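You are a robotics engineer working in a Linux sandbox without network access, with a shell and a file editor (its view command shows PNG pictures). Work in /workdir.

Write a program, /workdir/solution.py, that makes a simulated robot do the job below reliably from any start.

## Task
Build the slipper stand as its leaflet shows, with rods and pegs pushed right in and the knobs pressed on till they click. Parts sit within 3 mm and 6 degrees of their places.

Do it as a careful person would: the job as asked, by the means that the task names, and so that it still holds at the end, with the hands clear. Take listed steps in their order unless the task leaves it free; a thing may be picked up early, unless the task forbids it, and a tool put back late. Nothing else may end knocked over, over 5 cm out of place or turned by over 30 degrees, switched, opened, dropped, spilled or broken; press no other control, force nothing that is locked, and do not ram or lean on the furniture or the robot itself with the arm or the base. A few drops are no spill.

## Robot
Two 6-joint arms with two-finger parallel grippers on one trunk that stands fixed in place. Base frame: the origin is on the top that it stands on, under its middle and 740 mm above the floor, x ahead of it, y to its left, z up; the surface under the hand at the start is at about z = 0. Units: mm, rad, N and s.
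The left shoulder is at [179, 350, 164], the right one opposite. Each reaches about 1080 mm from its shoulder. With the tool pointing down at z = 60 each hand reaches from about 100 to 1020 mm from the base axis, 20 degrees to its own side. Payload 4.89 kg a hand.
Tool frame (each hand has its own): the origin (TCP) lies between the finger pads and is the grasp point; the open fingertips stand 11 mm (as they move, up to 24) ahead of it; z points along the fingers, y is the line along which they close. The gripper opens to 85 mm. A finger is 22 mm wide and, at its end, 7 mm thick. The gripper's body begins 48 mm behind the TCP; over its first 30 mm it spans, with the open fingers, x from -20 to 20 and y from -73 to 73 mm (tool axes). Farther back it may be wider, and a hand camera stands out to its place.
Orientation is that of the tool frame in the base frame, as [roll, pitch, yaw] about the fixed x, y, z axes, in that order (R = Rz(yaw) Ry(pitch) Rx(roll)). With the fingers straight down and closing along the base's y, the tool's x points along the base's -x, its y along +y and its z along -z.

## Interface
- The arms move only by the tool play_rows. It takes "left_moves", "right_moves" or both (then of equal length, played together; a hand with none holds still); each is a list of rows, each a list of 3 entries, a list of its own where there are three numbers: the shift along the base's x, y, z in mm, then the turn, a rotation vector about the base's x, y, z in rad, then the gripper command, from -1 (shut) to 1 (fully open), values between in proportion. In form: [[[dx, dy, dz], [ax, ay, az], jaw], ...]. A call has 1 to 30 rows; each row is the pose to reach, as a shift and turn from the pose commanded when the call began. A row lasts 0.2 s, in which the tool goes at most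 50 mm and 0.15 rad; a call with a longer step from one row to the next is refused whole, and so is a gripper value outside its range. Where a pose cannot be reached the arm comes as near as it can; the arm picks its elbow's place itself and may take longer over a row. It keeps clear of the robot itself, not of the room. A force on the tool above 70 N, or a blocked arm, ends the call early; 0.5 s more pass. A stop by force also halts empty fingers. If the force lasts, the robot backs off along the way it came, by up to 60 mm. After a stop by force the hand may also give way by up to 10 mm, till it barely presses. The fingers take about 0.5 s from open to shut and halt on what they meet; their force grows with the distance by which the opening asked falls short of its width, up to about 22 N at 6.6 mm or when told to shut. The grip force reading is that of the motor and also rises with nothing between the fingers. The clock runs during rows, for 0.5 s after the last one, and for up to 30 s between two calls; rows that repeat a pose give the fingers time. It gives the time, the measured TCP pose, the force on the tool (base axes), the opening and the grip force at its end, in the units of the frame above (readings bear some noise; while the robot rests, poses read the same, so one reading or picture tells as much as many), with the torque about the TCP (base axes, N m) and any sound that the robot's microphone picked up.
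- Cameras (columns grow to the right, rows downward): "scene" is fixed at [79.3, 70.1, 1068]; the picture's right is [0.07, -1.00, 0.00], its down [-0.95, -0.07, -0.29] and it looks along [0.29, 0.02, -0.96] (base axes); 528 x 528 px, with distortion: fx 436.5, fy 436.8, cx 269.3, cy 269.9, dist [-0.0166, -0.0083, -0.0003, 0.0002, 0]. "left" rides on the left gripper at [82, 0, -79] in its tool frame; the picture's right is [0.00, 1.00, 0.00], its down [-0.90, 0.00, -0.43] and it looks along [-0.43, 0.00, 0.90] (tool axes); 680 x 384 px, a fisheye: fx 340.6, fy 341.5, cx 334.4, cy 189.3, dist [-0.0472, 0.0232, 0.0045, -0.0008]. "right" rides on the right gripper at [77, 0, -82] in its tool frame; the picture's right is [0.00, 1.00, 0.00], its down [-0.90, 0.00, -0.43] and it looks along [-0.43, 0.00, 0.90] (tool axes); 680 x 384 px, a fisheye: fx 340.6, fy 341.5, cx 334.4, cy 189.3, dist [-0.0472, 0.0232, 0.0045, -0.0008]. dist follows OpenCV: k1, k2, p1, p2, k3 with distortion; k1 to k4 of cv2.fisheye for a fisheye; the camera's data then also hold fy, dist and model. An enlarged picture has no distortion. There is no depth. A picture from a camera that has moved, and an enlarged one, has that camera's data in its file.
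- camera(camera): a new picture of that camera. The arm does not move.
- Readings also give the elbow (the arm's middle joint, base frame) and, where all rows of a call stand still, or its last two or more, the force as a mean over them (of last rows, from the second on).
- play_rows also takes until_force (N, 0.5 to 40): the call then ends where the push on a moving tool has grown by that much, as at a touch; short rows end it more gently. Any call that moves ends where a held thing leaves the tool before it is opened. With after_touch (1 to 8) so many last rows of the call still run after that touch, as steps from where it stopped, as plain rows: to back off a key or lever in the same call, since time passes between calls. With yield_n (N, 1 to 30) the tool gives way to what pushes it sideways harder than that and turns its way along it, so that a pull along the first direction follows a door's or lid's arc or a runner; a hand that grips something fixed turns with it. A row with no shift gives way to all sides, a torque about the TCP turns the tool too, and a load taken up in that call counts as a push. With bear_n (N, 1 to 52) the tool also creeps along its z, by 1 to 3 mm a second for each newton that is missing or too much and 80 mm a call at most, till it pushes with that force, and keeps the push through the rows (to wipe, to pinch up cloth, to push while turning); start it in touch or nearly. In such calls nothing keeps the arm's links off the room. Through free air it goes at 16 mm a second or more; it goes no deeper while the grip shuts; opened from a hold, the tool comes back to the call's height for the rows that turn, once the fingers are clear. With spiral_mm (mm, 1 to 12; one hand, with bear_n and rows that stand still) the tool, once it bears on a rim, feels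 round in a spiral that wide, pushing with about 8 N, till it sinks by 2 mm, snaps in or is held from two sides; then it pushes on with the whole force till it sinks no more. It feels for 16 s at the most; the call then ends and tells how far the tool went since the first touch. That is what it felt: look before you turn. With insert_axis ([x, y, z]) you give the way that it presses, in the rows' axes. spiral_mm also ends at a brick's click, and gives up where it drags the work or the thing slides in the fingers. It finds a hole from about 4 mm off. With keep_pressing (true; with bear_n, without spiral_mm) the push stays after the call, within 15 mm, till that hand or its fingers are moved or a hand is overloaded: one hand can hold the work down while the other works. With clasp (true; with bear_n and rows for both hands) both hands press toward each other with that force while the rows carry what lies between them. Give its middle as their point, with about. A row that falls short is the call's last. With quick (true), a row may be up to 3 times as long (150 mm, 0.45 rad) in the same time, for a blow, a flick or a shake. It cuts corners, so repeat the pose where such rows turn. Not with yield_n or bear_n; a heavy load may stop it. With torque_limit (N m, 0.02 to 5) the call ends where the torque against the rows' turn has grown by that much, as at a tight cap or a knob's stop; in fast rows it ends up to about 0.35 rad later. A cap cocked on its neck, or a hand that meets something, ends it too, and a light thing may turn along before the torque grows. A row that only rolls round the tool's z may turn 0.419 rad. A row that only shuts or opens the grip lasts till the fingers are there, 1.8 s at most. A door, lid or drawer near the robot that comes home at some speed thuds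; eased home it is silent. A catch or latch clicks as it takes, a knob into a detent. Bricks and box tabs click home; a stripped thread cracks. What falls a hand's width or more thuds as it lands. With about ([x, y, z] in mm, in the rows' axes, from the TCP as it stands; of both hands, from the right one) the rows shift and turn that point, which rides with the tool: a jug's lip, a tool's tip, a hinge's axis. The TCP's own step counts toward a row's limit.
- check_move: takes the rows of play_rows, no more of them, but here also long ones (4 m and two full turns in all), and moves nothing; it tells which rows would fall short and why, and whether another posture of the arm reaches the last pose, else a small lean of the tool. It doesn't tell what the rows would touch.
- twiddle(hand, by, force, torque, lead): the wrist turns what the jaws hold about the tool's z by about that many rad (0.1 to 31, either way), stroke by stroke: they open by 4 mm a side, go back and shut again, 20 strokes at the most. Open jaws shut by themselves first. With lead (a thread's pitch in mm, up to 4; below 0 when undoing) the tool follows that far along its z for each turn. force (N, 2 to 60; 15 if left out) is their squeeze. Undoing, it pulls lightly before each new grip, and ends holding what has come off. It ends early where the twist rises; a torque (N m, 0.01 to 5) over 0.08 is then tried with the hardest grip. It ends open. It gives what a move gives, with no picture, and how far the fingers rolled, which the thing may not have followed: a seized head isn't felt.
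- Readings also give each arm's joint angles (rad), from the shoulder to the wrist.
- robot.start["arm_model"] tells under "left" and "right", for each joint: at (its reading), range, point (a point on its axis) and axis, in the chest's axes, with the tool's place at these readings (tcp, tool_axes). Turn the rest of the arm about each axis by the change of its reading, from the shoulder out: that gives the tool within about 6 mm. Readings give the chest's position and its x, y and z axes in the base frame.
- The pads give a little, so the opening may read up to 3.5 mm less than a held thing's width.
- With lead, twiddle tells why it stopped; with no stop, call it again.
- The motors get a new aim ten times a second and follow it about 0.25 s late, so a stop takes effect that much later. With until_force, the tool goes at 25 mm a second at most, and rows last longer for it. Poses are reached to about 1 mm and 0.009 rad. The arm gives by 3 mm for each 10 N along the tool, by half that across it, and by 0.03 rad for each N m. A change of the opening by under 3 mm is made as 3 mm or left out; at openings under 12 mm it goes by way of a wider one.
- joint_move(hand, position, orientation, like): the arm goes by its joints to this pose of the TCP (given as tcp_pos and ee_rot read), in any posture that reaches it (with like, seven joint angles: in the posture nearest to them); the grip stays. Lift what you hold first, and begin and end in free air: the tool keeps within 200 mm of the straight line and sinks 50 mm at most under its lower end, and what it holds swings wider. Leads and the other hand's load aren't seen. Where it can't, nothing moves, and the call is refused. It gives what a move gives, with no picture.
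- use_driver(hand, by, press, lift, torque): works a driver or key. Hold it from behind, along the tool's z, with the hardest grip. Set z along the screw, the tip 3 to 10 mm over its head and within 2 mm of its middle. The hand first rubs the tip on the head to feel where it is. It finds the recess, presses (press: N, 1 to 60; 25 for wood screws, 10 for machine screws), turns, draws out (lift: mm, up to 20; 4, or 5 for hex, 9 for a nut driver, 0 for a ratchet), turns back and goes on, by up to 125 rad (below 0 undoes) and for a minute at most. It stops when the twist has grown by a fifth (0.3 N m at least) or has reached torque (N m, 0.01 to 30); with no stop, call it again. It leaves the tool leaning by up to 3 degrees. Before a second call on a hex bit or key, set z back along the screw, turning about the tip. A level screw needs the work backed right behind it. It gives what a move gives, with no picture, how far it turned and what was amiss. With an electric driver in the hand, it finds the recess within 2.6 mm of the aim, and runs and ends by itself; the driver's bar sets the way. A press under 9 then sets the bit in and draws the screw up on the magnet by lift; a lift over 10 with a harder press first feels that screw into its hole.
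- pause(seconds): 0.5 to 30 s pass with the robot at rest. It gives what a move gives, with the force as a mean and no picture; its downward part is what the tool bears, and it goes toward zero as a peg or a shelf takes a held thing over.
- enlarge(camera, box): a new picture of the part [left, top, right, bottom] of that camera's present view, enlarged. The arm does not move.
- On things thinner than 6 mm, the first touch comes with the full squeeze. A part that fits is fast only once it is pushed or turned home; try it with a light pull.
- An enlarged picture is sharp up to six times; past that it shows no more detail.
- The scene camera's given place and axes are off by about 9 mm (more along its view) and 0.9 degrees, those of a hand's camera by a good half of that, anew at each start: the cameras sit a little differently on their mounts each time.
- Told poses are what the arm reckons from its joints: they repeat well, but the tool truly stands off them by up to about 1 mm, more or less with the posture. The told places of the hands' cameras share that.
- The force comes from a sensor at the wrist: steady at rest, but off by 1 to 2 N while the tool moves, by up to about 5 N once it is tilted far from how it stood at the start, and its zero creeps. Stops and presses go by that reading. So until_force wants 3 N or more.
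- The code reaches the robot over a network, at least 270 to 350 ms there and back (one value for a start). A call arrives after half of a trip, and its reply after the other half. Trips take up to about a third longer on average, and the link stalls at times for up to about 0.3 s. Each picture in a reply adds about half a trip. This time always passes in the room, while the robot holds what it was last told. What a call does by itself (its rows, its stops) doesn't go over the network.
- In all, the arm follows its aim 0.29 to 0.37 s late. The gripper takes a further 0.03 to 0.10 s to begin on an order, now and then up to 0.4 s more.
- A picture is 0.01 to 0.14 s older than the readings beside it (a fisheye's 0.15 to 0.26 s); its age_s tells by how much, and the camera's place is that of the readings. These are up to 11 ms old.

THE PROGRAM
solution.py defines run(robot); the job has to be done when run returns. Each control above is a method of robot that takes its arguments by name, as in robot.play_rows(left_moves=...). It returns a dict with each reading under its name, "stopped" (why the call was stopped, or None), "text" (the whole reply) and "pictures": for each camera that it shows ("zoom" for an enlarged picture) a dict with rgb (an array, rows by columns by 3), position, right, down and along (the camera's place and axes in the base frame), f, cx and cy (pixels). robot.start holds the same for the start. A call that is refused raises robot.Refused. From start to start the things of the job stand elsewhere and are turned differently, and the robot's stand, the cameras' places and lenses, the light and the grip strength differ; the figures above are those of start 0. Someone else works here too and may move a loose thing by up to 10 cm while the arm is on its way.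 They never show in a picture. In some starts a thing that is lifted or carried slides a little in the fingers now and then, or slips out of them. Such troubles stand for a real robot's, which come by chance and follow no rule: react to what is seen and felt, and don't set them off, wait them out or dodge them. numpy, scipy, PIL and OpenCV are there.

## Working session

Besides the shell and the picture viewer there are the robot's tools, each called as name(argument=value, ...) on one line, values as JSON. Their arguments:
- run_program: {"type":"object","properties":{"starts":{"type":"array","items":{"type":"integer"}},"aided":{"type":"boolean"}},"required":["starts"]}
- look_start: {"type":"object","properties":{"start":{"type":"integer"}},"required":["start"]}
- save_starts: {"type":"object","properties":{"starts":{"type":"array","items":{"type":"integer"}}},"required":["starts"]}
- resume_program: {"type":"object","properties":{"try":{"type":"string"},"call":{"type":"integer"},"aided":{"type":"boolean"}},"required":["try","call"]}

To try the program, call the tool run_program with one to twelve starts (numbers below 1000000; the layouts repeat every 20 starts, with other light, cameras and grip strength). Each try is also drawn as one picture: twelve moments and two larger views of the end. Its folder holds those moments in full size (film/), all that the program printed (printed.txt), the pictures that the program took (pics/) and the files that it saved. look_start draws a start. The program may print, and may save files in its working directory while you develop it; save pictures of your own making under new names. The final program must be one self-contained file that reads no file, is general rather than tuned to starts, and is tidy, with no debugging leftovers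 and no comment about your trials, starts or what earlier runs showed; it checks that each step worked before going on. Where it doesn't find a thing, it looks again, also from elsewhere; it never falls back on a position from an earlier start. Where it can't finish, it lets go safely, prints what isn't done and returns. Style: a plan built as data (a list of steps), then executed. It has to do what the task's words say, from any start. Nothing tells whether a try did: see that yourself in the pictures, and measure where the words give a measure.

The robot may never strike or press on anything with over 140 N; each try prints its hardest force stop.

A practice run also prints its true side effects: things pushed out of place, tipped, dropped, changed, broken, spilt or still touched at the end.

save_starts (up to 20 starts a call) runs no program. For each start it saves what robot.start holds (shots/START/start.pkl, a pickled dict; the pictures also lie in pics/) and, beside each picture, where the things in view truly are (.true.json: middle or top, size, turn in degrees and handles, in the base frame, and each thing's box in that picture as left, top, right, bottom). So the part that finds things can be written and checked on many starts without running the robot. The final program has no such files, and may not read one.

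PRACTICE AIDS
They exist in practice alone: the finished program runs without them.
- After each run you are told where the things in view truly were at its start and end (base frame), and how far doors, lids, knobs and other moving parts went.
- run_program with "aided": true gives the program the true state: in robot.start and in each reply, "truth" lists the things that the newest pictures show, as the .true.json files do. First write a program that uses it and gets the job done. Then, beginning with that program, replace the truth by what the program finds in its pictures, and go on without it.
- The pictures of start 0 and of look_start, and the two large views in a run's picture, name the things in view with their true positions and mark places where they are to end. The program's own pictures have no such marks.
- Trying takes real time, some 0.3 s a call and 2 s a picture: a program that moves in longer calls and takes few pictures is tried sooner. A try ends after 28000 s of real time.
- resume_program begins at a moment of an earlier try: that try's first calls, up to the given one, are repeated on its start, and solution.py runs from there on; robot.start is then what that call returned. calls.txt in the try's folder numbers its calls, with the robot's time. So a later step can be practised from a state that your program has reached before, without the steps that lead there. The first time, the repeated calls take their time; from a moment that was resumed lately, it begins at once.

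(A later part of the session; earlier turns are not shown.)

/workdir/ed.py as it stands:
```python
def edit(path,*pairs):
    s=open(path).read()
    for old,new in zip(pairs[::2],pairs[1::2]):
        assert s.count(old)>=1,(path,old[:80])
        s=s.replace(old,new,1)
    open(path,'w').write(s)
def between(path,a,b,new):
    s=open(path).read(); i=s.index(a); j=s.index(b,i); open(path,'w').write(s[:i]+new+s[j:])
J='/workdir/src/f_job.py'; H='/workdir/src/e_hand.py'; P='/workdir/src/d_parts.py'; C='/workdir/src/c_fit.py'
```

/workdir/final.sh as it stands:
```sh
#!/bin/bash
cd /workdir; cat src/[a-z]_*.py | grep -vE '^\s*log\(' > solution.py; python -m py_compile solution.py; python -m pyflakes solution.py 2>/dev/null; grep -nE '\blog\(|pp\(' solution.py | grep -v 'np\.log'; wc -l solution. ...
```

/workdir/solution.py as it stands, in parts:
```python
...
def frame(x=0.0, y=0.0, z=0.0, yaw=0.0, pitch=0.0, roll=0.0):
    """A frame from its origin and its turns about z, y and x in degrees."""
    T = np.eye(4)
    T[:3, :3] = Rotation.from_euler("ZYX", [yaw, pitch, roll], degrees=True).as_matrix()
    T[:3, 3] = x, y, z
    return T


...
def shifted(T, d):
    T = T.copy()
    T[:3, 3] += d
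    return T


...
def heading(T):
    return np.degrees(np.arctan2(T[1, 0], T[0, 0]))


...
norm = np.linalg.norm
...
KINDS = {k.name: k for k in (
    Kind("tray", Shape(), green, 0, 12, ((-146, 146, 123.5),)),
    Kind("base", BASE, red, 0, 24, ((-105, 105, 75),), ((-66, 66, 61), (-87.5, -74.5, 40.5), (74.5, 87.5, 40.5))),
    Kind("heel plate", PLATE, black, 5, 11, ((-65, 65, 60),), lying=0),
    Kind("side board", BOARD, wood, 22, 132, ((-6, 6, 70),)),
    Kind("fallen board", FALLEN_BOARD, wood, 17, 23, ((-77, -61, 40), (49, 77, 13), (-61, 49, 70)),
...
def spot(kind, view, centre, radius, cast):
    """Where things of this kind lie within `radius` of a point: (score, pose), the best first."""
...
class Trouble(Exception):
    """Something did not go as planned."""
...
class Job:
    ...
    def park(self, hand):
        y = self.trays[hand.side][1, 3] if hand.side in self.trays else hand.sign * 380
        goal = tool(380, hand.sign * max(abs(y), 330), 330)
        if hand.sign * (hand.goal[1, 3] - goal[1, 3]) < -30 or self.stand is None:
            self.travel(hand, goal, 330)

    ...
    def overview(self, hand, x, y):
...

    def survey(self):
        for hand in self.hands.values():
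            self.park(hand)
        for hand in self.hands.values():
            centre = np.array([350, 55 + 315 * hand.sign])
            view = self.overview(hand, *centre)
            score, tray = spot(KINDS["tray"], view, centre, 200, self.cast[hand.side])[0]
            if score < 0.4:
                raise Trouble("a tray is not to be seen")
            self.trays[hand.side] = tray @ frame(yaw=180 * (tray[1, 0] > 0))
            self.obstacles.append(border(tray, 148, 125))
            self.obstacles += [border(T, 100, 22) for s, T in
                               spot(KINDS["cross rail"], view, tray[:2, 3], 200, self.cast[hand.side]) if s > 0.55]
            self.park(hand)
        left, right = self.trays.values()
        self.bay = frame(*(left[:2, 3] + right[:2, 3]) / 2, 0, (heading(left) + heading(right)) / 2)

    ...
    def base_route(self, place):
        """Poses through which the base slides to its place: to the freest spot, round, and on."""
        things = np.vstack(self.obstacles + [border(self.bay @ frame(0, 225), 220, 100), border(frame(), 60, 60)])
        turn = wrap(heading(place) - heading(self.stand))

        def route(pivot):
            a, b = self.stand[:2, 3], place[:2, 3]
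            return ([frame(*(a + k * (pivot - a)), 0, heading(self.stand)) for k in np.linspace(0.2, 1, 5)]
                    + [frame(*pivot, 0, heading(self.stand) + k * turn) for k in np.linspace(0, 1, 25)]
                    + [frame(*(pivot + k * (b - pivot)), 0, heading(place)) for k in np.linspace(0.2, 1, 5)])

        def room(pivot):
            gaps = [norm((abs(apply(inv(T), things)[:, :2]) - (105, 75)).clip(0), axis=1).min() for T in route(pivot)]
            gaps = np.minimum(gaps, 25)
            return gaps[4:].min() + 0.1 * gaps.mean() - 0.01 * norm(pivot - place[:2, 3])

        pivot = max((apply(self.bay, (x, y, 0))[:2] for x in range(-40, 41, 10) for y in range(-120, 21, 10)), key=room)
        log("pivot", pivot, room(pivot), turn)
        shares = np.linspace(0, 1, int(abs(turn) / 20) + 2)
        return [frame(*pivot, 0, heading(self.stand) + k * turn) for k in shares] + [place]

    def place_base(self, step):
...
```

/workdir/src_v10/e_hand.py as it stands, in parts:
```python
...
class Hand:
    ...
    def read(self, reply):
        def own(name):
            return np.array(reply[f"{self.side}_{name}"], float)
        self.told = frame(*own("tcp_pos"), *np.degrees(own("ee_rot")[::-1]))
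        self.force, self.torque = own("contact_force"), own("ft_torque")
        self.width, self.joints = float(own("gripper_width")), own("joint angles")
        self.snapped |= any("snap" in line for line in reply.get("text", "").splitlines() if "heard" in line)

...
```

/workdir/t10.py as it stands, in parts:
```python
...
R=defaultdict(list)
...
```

```bash
cd /workdir && cut -c1-250 runs/074_start321/printed.txt | grep -v '^ *$' | grep -v '  fit' | sed -n '/^pivot/,$p' | head -60
```

```text
pivot [324.56  33.85] 26.743362702478922 -62.10558149518431
basegrip 6 6 (96.3 0.0 42.7|y-90.0 p0.0 r180.0)
   #24 r n3  [323.3, 16.1, 172.3] F [-1.0, 0.0, 0.4] M [-0.03, -0.14, -0.01] w 21.8 
   #26 r n3  [323.4, 16.1, 57.0] F [0.4, 0.6, -0.1] M [-0.09, 0.08, 0.0] w 21.8 
   #28 r n1  [323.0, 16.1, 52.6] F [-0.7, 0.8, 0.4] M [-0.11, -0.09, 0.0] w 21.8 
   #29 r n4 {'until_force': 6} [322.8, 16.0, 42.6] F [0.1, 1.3, 0.1] M [-0.18, 0.01, -0.02] w 21.8 
   #30 r n3  [323.2, 15.7, 42.6] F [2.9, 0.4, 0.6] M [-0.1, 0.01, 0.23] w 17.7 
   #31 r n8 {'until_force': 25} [362.3, 5.8, 42.5] F [6.6, -3.2, -0.1] M [-0.25, -0.07, -0.11] w 17.7 stopped in row 5 (right hand): TOUCH
settle False [-0.02 -0.1  -0.22]
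   #33 r n5 {'until_force': 25} [409.1, -6.3, 42.6] F [-9.5, 4.2, 2.4] M [-0.14, 0.03, 0.15] w 17.7 
settle True [-2.81  0.39 -0.12]
slid (321.3 34.1 0.0|y-25.2 p0.0 r0.0) for (324.6 33.8 0.0|y-24.9 p0.0 r0.0) held (96.6 0.7 42.6|y-89.7 p-0.1 r179.4)
   #36 r n3 {'until_force': 25} [398.1, -28.2, 42.4] F [-3.7, 1.7, 7.6] M [-0.25, 0.02, 0.68] w 18.7 
slid (321.5 26.0 0.0|y-35.6 p0.0 r0.0) for (324.6 33.8 0.0|y-40.4 p0.0 r0.0) held (94.2 0.7 42.6|y-94.5 p-0.1 r179.4)
   #38 r n3 {'until_force': 25} [377.4, -44.5, 42.2] F [-1.4, -1.6, 0.7] M [0.17, -0.09, 0.79] w 22.1 
slid (313.1 27.9 0.0|y-48.2 p0.0 r0.0) for (324.6 33.8 0.0|y-55.9 p0.0 r0.0) held (96.6 0.5 42.6|y-102.3 p-0.1 r179.4)
   #40 r n3 {'until_force': 25} [354.1, -57.9, 42.0] F [-3.5, -0.2, 1.3] M [-0.29, 0.2, 0.81] w 24.8 
slid (313.7 29.9 0.0|y-65.6 p0.0 r0.0) for (324.6 33.8 0.0|y-71.5 p0.0 r0.0) held (97.0 2.3 42.6|y-108.1 p-0.1 r179.4)
   #42 r n3 {'until_force': 25} [330.5, -62.8, 42.2] F [-2.4, 1.0, 0.3] M [-0.14, 0.35, 0.9] w 25.2 
slid (323.7 33.5 0.0|y-86.3 p0.0 r0.0) for (324.6 33.8 0.0|y-87.0 p0.0 r0.0) held (96.7 1.9 42.6|y-108.8 p-0.1 r179.4)
   #44 r n7 {'until_force': 25} [404.7, -69.1, 42.0] F [-7.6, 0.5, 0.8] M [-0.33, 0.2, 0.78] w 19.7 
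settle True [-2.25 -0.37 -0.6 ]
slid (416.8 26.9 0.0|y-99.6 p0.0 r0.0) for (400.0 27.8 0.0|y-87.0 p0.0 r0.0) held (96.7 4.0 42.0|y-94.8 p-0.5 r179.5)
   #47 r n2 {'until_force': 25} [409.2, -69.3, 41.7] F [0.4, -1.1, 1.5] M [-0.11, 0.04, -0.84] w 18.7 
slid (416.0 27.1 0.0|y-97.3 p0.0 r0.0) for (400.0 27.8 0.0|y-87.0 p0.0 r0.0) held (95.8 5.2 42.0|y-84.6 p-0.5 r179.5)
   #49 r n2 {'until_force': 25} [411.1, -68.1, 41.7] F [2.9, -1.3, 0.7] M [-0.11, -0.11, -1.03] w 22.1 
slid (413.4 28.2 0.0|y-94.3 p0.0 r0.0) for (400.0 27.8 0.0|y-87.0 p0.0 r0.0) held (95.8 4.0 42.0|y-77.3 p-0.5 r179.5)
   #51 r n1 {'until_force': 25} [409.9, -67.3, 42.0] F [4.0, -0.8, 0.3] M [-0.14, -0.11, -1.05] w 24.5 
slid (409.9 29.2 0.0|y-92.2 p0.0 r0.0) for (400.0 27.8 0.0|y-87.0 p0.0 r0.0) held (96.8 2.8 42.0|y-72.0 p-0.5 r179.5)
   #53 r n1 {'until_force': 25} [409.8, -68.6, 41.9] F [5.8, -1.0, 1.1] M [0.03, -0.06, -1.09] w 25.2 
slid (402.6 28.1 0.0|y-88.2 p0.0 r0.0) for (400.0 27.8 0.0|y-87.0 p0.0 r0.0) held (96.9 2.3 42.0|y-70.8 p-0.5 r179.5)
   #55 r n3  [405.8, -68.4, 42.3] F [0.3, -1.6, 0.6] M [-0.14, -0.13, 0.04] w 17.7 
   #56 r n3  [405.8, -68.4, 42.2] F [0.2, 0.1, 0.7] M [-0.01, 0.05, -0.02] w 23.1 
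   #57 r n2  [405.3, -68.5, 102.6] F [-0.3, 0.6, 0.1] M [-0.09, -0.02, 0.0] w 23.1 
   #58 r n4  [398.6, 27.9, 232.0] F [0.1, -0.2, 0.5] M [0.03, 0.02, -0.02] w 85.3 
   #60 r n2  [329.7, 24.7, 216.3] F [0.4, -0.1, -0.1] M [0.02, 0.05, 0.01] w 85.3 
label 0.41281486
   #62 r n11  [379.5, -329.5, 330.0] F [0.1, 1.0, 0.2] M [-0.15, 0.02, 0.0] w 85.3 
   #63 l n12  [401.4, 29.8, 231.6] F [0.4, 0.1, 0.3] M [-0.02, 0.05, 0.01] w 85.3 
   #64 l n2  [481.2, 30.6, 231.7] F [0.1, -0.7, 0.1] M [0.1, 0.01, -0.01] w 85.3 
   #66 l n4  [341.1, 30.4, 231.9] F [0.5, 0.0, 0.4] M [0.02, 0.09, -0.01] w 85.3 
   #68 l n11  [398.7, 26.6, 231.8] F [0.1, -0.1, 0.2] M [-0.01, 0.02, 0.0] w 85.3 
   #70 l n11  [341.2, 24.1, 232.4] F [0.6, -0.7, -0.3] M [0.11, 0.09, -0.01] w 85.3 
   #72 l n4  [481.8, 24.2, 231.8] F [0.3, -0.2, 0.0] M [0.04, 0.03, -0.02] w 85.3 
cal left [-0.05  0.98 -0.27] [-0.12 -0.43  0.86 -0.03  0.14] [402.58  27.23 -87.72] 0.12263355993528666
STATE 0 after call 73
[]
```

```bash
cd /workdir && cat > /tmp/s.py <<'EOF'
import re,glob,sys,numpy as np
for f in sorted(sum([glob.glob(f'/workdir/runs/{p}*/printed.txt') for p in sys.argv[1:]],[])):
    t=open(f).read()
    if 'pivot' not in t: continue
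    t=t[:t.index('=== step 1 ')] if '=== step 1 ' in t else t
    S=[[float(x) for x in m] for m in re.findall(r'slid \((\S+) (\S+) \S+\|y(\S+) .*?for \((\S+) (\S+) \S+\|y(\S+) ',t)]
    if not S: continue
    px,py,pa=S[-1][3:]; R=lambda a:np.array([[np.cos(np.radians(a)),-np.sin(np.radians(a))],[np.sin(np.radians(a)),np.cos(np.radians(a))]])
    C=np.array([(i*105,j*75) for i in(-1,1) for j in(-1,1)])
    W=np.vstack([(C@R(s[2]).T+s[:2]-(px,py))@R(pa) for s in S])
    print(f.split('/')[-2],'n',len(S),'catches',len(re.findall(r"'until_force': 25.*TOUCH",t)),'ahead %.0f side %.0f'%(W[:,1].max()-75,abs(W[:,0]).max()-105),'pivots',t.count('pivot'),'last leg %.0f'%max(np.hypot(s[3]-px,s[4]-py) for s in S), 'stop' if 'force on the tool' in t.replace('changed by','') and '70' in t and 'above' in t else '')
EOF
python /tmp/s.py 055 056 074
```

```text
055_start200 n 8 catches 0 ahead 9 side 28 pivots 1 last leg 45 
055_start201 n 10 catches 0 ahead 6 side 28 pivots 1 last leg 66 
055_start202 n 15 catches 0 ahead 15 side 29 pivots 1 last leg 45 
055_start203 n 6 catches 0 ahead 4 side 31 pivots 1 last leg 45 
055_start204 n 4 catches 2 ahead -4 side 27 pivots 1 last leg 45 
055_start205 n 3 catches 0 ahead -0 side 28 pivots 1 last leg 25 
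055_start206 n 11 catches 0 ahead 12 side 26 pivots 1 last leg 45 
055_start207 n 9 catches 0 ahead 5 side 27 pivots 1 last leg 45 
055_start208 n 8 catches 0 ahead 5 side 26 pivots 1 last leg 45 
055_start209 n 5 catches 0 ahead 5 side 27 pivots 1 last leg 45 
055_start214 n 4 catches 0 ahead 8 side 30 pivots 1 last leg 15 
055_start217 n 7 catches 1 ahead 5 side 24 pivots 1 last leg 45 
056_start210 n 3 catches 0 ahead 3 side 9 pivots 1 last leg 5 
056_start211 n 5 catches 0 ahead -0 side 29 pivots 1 last leg 45 
056_start212 n 5 catches 2 ahead 1 side 28 pivots 1 last leg 45 
056_start213 n 3 catches 0 ahead -3 side 5 pivots 1 last leg 5 
056_start215 n 3 catches 0 ahead 2 side 16 pivots 1 last leg 5 
056_start216 n 14 catches 0 ahead 9 side 25 pivots 1 last leg 45 
056_start218 n 6 catches 0 ahead -0 side 28 pivots 1 last leg 35 
056_start219 n 10 catches 0 ahead 9 side 25 pivots 1 last leg 45 
056_start224 n 6 catches 1 ahead 9 side 27 pivots 1 last leg 45 
056_start226 n 8 catches 0 ahead 1 side 25 pivots 1 last leg 45 
056_start234 n 3 catches 1 ahead 11 side 25 pivots 1 last leg 15 
056_start237 n 11 catches 0 ahead 7 side 25 pivots 1 last leg 45 
074_start321 n 10 catches 1 ahead 38 side 28 pivots 1 last leg 76 
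```

```bash
cd /workdir && for f in runs/0[2-7]*/printed.txt; do grep -E "^(base|heel|right|left|back|front|side|cross|pegs|sign|last)[a-z ,]*: " $f | grep -v '^ ' | sed -E 's/stopped in row ([0-9]+) \((left|right) hand\): //; s/; the commanded.*//' | cut -c1-110 | awk -v r=$(basename $(dirname $f)) '!s[$0]++{print r" "$0}'; done | grep -E "left the tool|not in the hand|not where it was" | awk '{r=$1; $1=""; a[$0]=a[$0]" "r} END{for(k in a) print k " ::" a[k]}' | sort | cut -c1-330; ls -d runs/0[2-7]* | wc -l
```

```text
 base, label to the front: the base is not where it was :: 028_start1 029_start1 032_start14 036_start31 037_start20 037_start21 039_start53 041_start61 041_start66 042_start72 047_start117 051_start117
 cross rail: the cross rail is not where it was :: 034_start14
 cross rail: the right hand was stopped: the held thing left the tool :: 064_start311 069_start318 070_start321
 heel plate: the heel plate is not where it was :: 042_start79 048_start114 055_start209 059_start216 070_start331
 heel plate: the left hand was stopped: the held thing left the tool :: 039_start43 039_start55
 left peg: the left hand was stopped: the held thing left the tool :: 033_start5
 left peg: the peg is not in the hand :: 033_start5
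 left peg: the peg is not in the hand as it was :: 033_start5
 left peg: the peg is not where it was :: 029_start5
 left side board: the left hand was stopped: the held thing left the tool :: 052_start14 056_start215 056_start216 059_start216
 right side board: the left hand was stopped: the held thing left the tool :: 041_start65
 sign: the right hand was stopped: the held thing left the tool :: 039_start55 055_start206
 sign: the sign is not in the hand :: 055_start204
227
```

```bash
cd /workdir && for r in 039_start55 055_start206 055_start204; do echo "## $r"; cut -c1-190 runs/$r/printed.txt | grep -v '^ *$' | grep -v '  fit' | sed -n '/^=== step 13/,$p' | grep -B7 -A9 -m1 -E "^TROUBLE.*(left the tool|not in the hand)"; tail -1 runs/$r/printed.txt | cut -c1-300; done
```

```text
## 039_start55
   #582 r n13  [424.0, -135.9, 92.8] F [1.0, -0.1, 1.5] M [0.03, 0.14, 0.01] w 24.3 
   #584 r n1  [424.1, -136.0, 77.1] F [1.4, -0.7, 1.7] M [0.12, 0.21, 0.0] w 24.3 
   #585 r n6 {'until_force': 5} [424.8, -136.1, 47.0] F [1.4, 0.0, 1.4] M [0.02, 0.2, 0.01] w 24.3 
   #587 r n3  [424.9, -136.1, 47.2] F [1.3, -0.2, 1.6] M [0.06, 0.19, 0.01] w 4.0 
width 4.0 force [ 1.3 -0.2  1.6]
   #588 r n4  [424.3, -136.1, 87.3] F [0.9, 0.0, 0.7] M [0.02, 0.13, -0.01] w 0.0 stopped in row 4 (right hand): the held thing left the tool; the commanded pose is now the measured one
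sign: the right hand was stopped: stopped in row 4 (right hand): the held thing left the tool; the commanded pose is now the measured one
TROUBLE the right hand was stopped: stopped in row 4 (right hand): the held thing left the tool; the commanded pose is now the measured one
   #591 r n3  [424.4, -136.1, 87.0] F [1.0, 0.1, 1.0] M [0.01, 0.13, -0.02] w 8.0 
   #592 r n9 {'until_force': 15} [423.9, -136.3, 137.3] F [1.1, -0.8, 0.3] M [0.14, 0.16, -0.01] w 8.0 
   #593 r n16 {'until_force': 15} [423.7, -136.2, 230.3] F [1.0, -0.2, 0.3] M [0.04, 0.14, -0.01] w 8.0 
settle False [-0.41 -0.27  0.3 ]
   #595 r n15  [380.0, -329.8, 329.6] F [1.0, 0.4, 1.4] M [-0.04, 0.16, 0.0] w 8.0 
=== step 13 sign
   #596 r n5  [445.6, -135.8, 422.3] F [1.3, -1.2, 1.7] M [0.19, 0.13, -0.03] w 8.0 
found sign [(0.84, '(424.4 -134.7 6.0|y88.6 p0.0 r0.0)'), (0.67, '(463.4 -49.2 6.0|y88.6 p0.0 r0.0)'), (0.58, '(514.4 -88.2 6.0|y6.1 p0.0 r0.0)'), (0.57, '(518.9 39.3 6.0|y88.6 p0.0 r0.0)')]
   #598 r n4  [420.1, -134.6, 268.8] F [1.2, -0.3, 1.2] M [0.07, 0.18, 0.02] w 8.0 
['1:left hand was stopped: stopped in row 4 (left hand): held th', '1:left hand was stopped: stopped in row 4 (left hand): held th', '13:right hand was stopped: stopped in row 4 (right hand): held ']
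## 055_start206
   #563 r n13  [427.5, -166.8, 91.6] F [0.5, -0.6, 0.5] M [0.08, 0.06, 0.02] w 23.9 
   #565 r n1  [427.0, -167.6, 76.4] F [0.6, 0.0, 0.4] M [-0.01, 0.06, 0.02] w 23.9 
   #566 r n6 {'until_force': 5} [427.2, -167.4, 46.6] F [0.6, -0.1, 0.6] M [0.02, 0.05, 0.04] w 23.9 
   #568 r n3  [427.1, -167.4, 46.8] F [-0.4, -0.2, 0.8] M [0.02, 0.02, 0.0] w 3.9 
width 3.9 force [-0.4 -0.2  0.8]
   #569 r n4  [427.1, -167.6, 86.6] F [0.4, -0.2, 0.1] M [0.03, 0.04, 0.02] w 0.0 stopped in row 4 (right hand): the held thing left the tool; the commanded pose is now the measured one
sign: the right hand was stopped: stopped in row 4 (right hand): the held thing left the tool; the commanded pose is now the measured one
TROUBLE the right hand was stopped: stopped in row 4 (right hand): the held thing left the tool; the commanded pose is now the measured one
   #572 r n3  [427.2, -167.5, 86.5] F [0.5, 0.0, 0.0] M [-0.01, 0.06, 0.02] w 8.1 
   #573 r n9 {'until_force': 15} [427.4, -167.5, 136.3] F [0.3, 0.0, -0.3] M [0.0, 0.02, 0.02] w 8.1 
   #574 r n16 {'until_force': 15} [427.0, -167.4, 230.3] F [0.4, 0.0, 0.3] M [-0.01, 0.04, 0.01] w 8.1 
settle False [-0.04  0.03  0.  ]
   #576 r n14  [379.8, -330.0, 329.7] F [0.2, 0.7, 0.5] M [-0.1, 0.01, 0.0] w 8.1 
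=== step 13 sign
   #577 r n5  [450.4, -167.5, 422.5] F [1.0, 0.7, 0.7] M [-0.1, 0.11, 0.03] w 8.1 
found sign [(0.81, '(427.2 -167.5 6.0|y85.6 p0.0 r0.0)'), (0.67, '(466.2 -79.0 6.0|y88.6 p0.0 r0.0)'), (0.57, '(566.7 -116.5 6.0|y9.2 p0.0 r0.0)'), (0.56, '(524.7 5.0 6.0|y88.6 p0.0 r0.0)')]
   #579 r n4  [461.6, -79.4, 270.3] F [0.4, -0.3, 0.1] M [0.04, 0.04, 0.02] w 8.1 
['1:fingers do not get round heel plate', '13:right hand was stopped: stopped in row 4 (right hand): held ', '13:fingers do not get round sign']
## 055_start204
   #615 r n1  [469.5, -281.2, 76.7] F [0.6, 0.0, -0.3] M [0.01, 0.07, 0.0] w 24.0 
   #616 r n6 {'until_force': 5} [469.9, -281.1, 47.0] F [0.2, 0.1, -0.4] M [-0.01, 0.01, -0.01] w 24.0 
   #618 r n3  [470.1, -281.1, 47.1] F [1.8, 0.2, -0.2] M [-0.04, 0.02, 0.05] w 4.0 
width 4.0 force [ 1.8  0.2 -0.2]
   #619 r n4  [469.4, -280.9, 86.4] F [0.4, -0.3, -0.9] M [0.03, 0.03, -0.03] w 0.0 
width 0.0 force [ 0.5  0.  -1. ] [ 0.    0.06 -0.03] load (-0.3 -0.0 41.2|y-0.0 p0.0 r180.0)
sign: the sign is not in the hand
TROUBLE the sign is not in the hand
   #623 r n3  [469.6, -280.9, 86.3] F [0.4, 0.1, -0.9] M [-0.02, 0.05, -0.03] w 8.0 
   #624 r n9 {'until_force': 15} [469.3, -280.8, 136.4] F [0.5, 0.5, -1.0] M [-0.08, 0.06, -0.03] w 8.0 
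   #625 r n16 {'until_force': 15} [469.3, -280.7, 230.3] F [0.5, 0.2, -1.0] M [-0.03, 0.06, -0.03] w 8.0 
   #626 r n15  [380.1, -329.7, 329.7] F [0.5, 0.6, -0.7] M [-0.08, 0.06, -0.02] w 8.0 
=== step 13 sign
   #627 r n4  [486.9, -280.6, 422.4] F [0.1, 0.8, -1.0] M [-0.09, 0.0, 0.0] w 8.0 
found sign [(0.88, '(465.1 -280.9 6.0|y88.6 p0.0 r0.0)'), (0.66, '(511.6 -114.4 6.0|y88.6 p0.0 r0.0)'), (0.59, '(549.1 -232.9 6.0|y6.1 p0.0 r0.0)'), (0.57, '(562.6 -108.4 6.0|y88.6 p0.0 r0.0
   #629 r n4  [460.7, -281.1, 269.6] F [0.7, 0.0, -0.7] M [-0.02, 0.06, -0.01] w 8.0 
   #631 r n6  [522.4, -254.0, 260.7] F [-0.2, 0.4, -0.3] M [-0.05, -0.06, 0.0] w 8.0 
['13:sign does not go in', '13:sign does not go in', '13:sign is not in hand']
```

```bash
cd /workdir && python - <<'EOF'
from ed import *
edit(J,'''        shares = np.linspace(0, 1, int(abs(turn) / 20) + 2)
        return [frame(*pivot, 0, heading(self.stand) + k * turn) for k in shares] + [place]
''','''        rest = np.r_[pivot - place[:2, 3], 0]
        return ([frame(*pivot, 0, heading(self.stand) + k * turn) for k in np.linspace(0, 1, int(abs(turn) / 20) + 2)]
                + [shifted(place, k * rest) for k in np.linspace(1, 0, int(norm(rest) / 30) + 2)[1:]])
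''')
EOF
./final.sh; awk 'length>120' solution.py; sed -n 1,160p solution.py; grep -n -B3 -A2 '^# -----' solution.py
```

```text
1706 solution.py
"""Builds the slipper stand as its leaflet shows.

The hands' cameras find each part by its colour and outline and measure its pose by fitting its edges.
PLAN, at the end, lists the steps. Each one fetches a part, lines it up by sight, puts it in by feel and
checks it; a step that fails is begun again from what the cameras then show.
"""
import itertools
from copy import copy
from dataclasses import dataclass
from typing import Callable

import cv2
import numpy as np
from scipy.optimize import least_squares
from scipy.spatial.transform import Rotation

# ---------------------------------------------------------------- frames (mm, 4x4 matrices)


def frame(x=0.0, y=0.0, z=0.0, yaw=0.0, pitch=0.0, roll=0.0):
    """A frame from its origin and its turns about z, y and x in degrees."""
    T = np.eye(4)
    T[:3, :3] = Rotation.from_euler("ZYX", [yaw, pitch, roll], degrees=True).as_matrix()
    T[:3, 3] = x, y, z
    return T


def twist(d):
    """A frame from a shift and a rotation vector."""
    T = np.eye(4)
    T[:3, :3] = Rotation.from_rotvec(d[3:6]).as_matrix()
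    T[:3, 3] = d[:3]
    return T


def untwist(T):
    return np.r_[T[:3, 3], Rotation.from_matrix(T[:3, :3]).as_rotvec()]


def shifted(T, d):
    T = T.copy()
    T[:3, 3] += d
    return T


def apply(T, points):
    return np.asarray(points, float) @ T[:3, :3].T + T[:3, 3]


def heading(T):
    return np.degrees(np.arctan2(T[1, 0], T[0, 0]))


def wrap(angle, period=360.0):
    return (angle + period / 2) % period - period / 2


def unit(v):
    return v / (np.linalg.norm(v, axis=-1, keepdims=True) + 1e-12)


inv = np.linalg.inv
norm = np.linalg.norm
UP = np.array([0.0, 0.0, 1.0])

# ---------------------------------------------------------------- shapes


class Shape:
    """The edges by which a thing is recognised, and convex solids that hide what lies behind."""

    def __init__(self, step=8.0):
        self.step = step
        self.points, self.tangents = np.zeros((0, 3)), np.zeros((0, 3))
        self.tubes, self.solids, self.corners = [], [], np.zeros((0, 3))

    def _add(self, points, tangents):
        self.points = np.vstack([self.points, points])
        self.tangents = np.vstack([self.tangents, np.broadcast_to(tangents, points.shape)])

    def line(self, a, b):
        a, b = np.array(a, float), np.array(b, float)
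        n = max(2, round(norm(b - a) / self.step))
        self._add(a + np.outer((np.arange(n) + 1) / (n + 1), b - a), unit(b - a))
        return self

    def loop(self, corners):
        for a, b in zip(corners, corners[1:] + corners[:1]):
            self.line(a, b)
        return self

    def rim(self, x, half_x, half_y, z):
        """A level rectangle."""
        return self.loop([(x + i * half_x, j * half_y, z) for i, j in ((-1, -1), (1, -1), (1, 1), (-1, 1))])

    def ring(self, x, y, z, radius):
        """A circle about an axis along x."""
        a = np.linspace(0, 2 * np.pi, max(12, round(2.5 * np.pi * radius / self.step)), endpoint=False)
        self._add(np.c_[0 * a + x, y + radius * np.cos(a), z + radius * np.sin(a)],
                  np.c_[0 * a, -np.sin(a), np.cos(a)])
        return self

    def solid(self, low, high):
        self.solids.append((np.vstack([np.eye(3), -np.eye(3)]), np.r_[high, np.negative(low)] - 0.25))
        self.corners = np.vstack([self.corners, list(itertools.product(*zip(low, high)))])
        return self

    def block(self, half_x, half_y, z0, z1, top=True, foot=True):
        for z in [z1] * top + [z0] * foot:
            self.rim(0, half_x, half_y, z)
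        for i, j in itertools.product((-1, 1), repeat=2):
            self.line((i * half_x, j * half_y, z0), (i * half_x, j * half_y, z1))
        return self.solid((-half_x, -half_y, z0), (half_x, half_y, z1))

    def tube(self, x0, x1, radius, outlined=True):
        """A cylinder on the x axis."""
        self.tubes += [(x0, x1, radius)] * outlined
        a = np.arange(12) * np.pi / 6
        normals = np.vstack([np.c_[0 * a, np.cos(a), np.sin(a)], [1, 0, 0], [-1, 0, 0]])
        self.solids.append((normals, np.r_[0 * a + 0.93 * radius, x1 - 0.2, -x0 - 0.2]))
        self.corners = np.vstack([self.corners, list(itertools.product((x0, x1), *[(-radius, radius)] * 2))])
        return self

    def moved(self, T):
        """A copy, without tubes, that is moved by T."""
        other, turn = Shape(self.step), T[:3, :3].T
        other.points, other.corners = apply(T, self.points), apply(T, self.corners)
        other.tangents = self.tangents @ turn
        other.solids = [(normals @ turn, offsets + normals @ turn @ T[:3, 3]) for normals, offsets in self.solids]
        return other

    def outline(self, eye):
        """Points on the edges and their directions, for an eye given in the thing's frame."""
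        points, tangents = [self.points], [self.tangents]
        for x0, x1, radius in self.tubes:
            n = max(4, round((x1 - x0) / self.step))
            x = x0 + (x1 - x0) * (np.arange(n) + 0.5) / n
            aside = np.arccos(min(1.0, radius / norm(eye[1:])))
            for a in np.arctan2(eye[2], eye[1]) + np.array([-aside, aside]):
                points.append(np.c_[x, 0 * x + radius * np.cos(a), 0 * x + radius * np.sin(a)])
                tangents.append(np.tile([1.0, 0, 0], (n, 1)))
        return np.vstack(points), np.vstack(tangents)

    def hides(self, pose, points, eye):
        """Which of the points the thing at this pose hides from the eye."""
        local = inv(pose)
        start, end = apply(local, points), apply(local, eye)
        hidden = np.zeros(len(points), bool)
        for normals, offsets in self.solids:
            rate = (end - start) @ normals.T + 1e-9
            t = (offsets - start @ normals.T) / rate
            hidden |= np.where(rate < 0, t, 0).max(1).clip(0) < np.where(rate > 0, t, 1).min(1).clip(None, 1)
        return hidden


# ---------------------------------------------------------------- pictures and pose fitting


class View:
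    """A picture with its camera's frame, and the things that stand in the way."""
14-from scipy.optimize import least_squares
15-from scipy.spatial.transform import Rotation
16-
17:# ---------------------------------------------------------------- frames (mm, 4x4 matrices)
18-
19-
--
63-norm = np.linalg.norm
64-UP = np.array([0.0, 0.0, 1.0])
65-
66:# ---------------------------------------------------------------- shapes
67-
68-
--
153-        return hidden
154-
155-
156:# ---------------------------------------------------------------- pictures and pose fitting
157-
158-
--
320-    return moved if moved[1] > stayed[1] + 0.08 else stayed
321-
322-
323:# ---------------------------------------------------------------- the kit
324-# The stand's frame lies under the middle of the base, x to the right and y to the back as seen
325-# from the label. Rods and pegs point along their -x; a knob's bore opens toward its +x.
--
512-    return (np.median(a[table]) - 0.25, np.median(b[table]) - 0.36) if table.any() else (0.0, 0.0)
513-
514-
515:# ---------------------------------------------------------------- the hands
516-
517-FINGERS_DOWN = np.diag([-1.0, 1.0, -1.0, 1.0])
--
735-    return shifted(T, np.array(target, float) - T[:3, :3] @ sight)
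736-
737-
738:# ---------------------------------------------------------------- the job
739-
740-LEFT, RIGHT, DOWN = (-1, 0, 0), (1, 0, 0), (0, 0, -1)
```

```bash
cd /workdir && python - <<'EOF'
from ed import *
edit(J,'''    def survey(self):
        for hand in self.hands.values():
            self.park(hand)
        for hand in self.hands.values():
            centre = np.array([350, 55 + 315 * hand.sign])
            view = self.overview(hand, *centre)
            score, tray = spot(KINDS["tray"], view, centre, 200, self.cast[hand.side])[0]
            if score < 0.4:
                raise Trouble("a tray is not to be seen")
''','''    def find_tray(self, hand):
        """Look for the tray on this hand's side, from several places if need be. Returns its pose and the view."""
        for x, y in ((350, 315), (270, 370), (430, 370), (350, 230)):
            centre = np.array([x, 55 + y * hand.sign])
            view = self.overview(hand, *centre)
            score, pose = spot(KINDS["tray"], view, centre, 200, self.cast[hand.side])[0]
            if score > 0.4:
                return pose, view
        raise Trouble("a tray is not to be seen")

    def survey(self):
        for hand in self.hands.values():
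            self.park(hand)
        for hand in self.hands.values():
            tray, view = self.find_tray(hand)
''')
EOF
./final.sh; awk 'length>120' solution.py; grep -n -iE "start|trial|debug|earlier" solution.py | grep -E '#|"""'; rm -rf src_v11; cp -r src src_v11
```

```text
1712 solution.py
```

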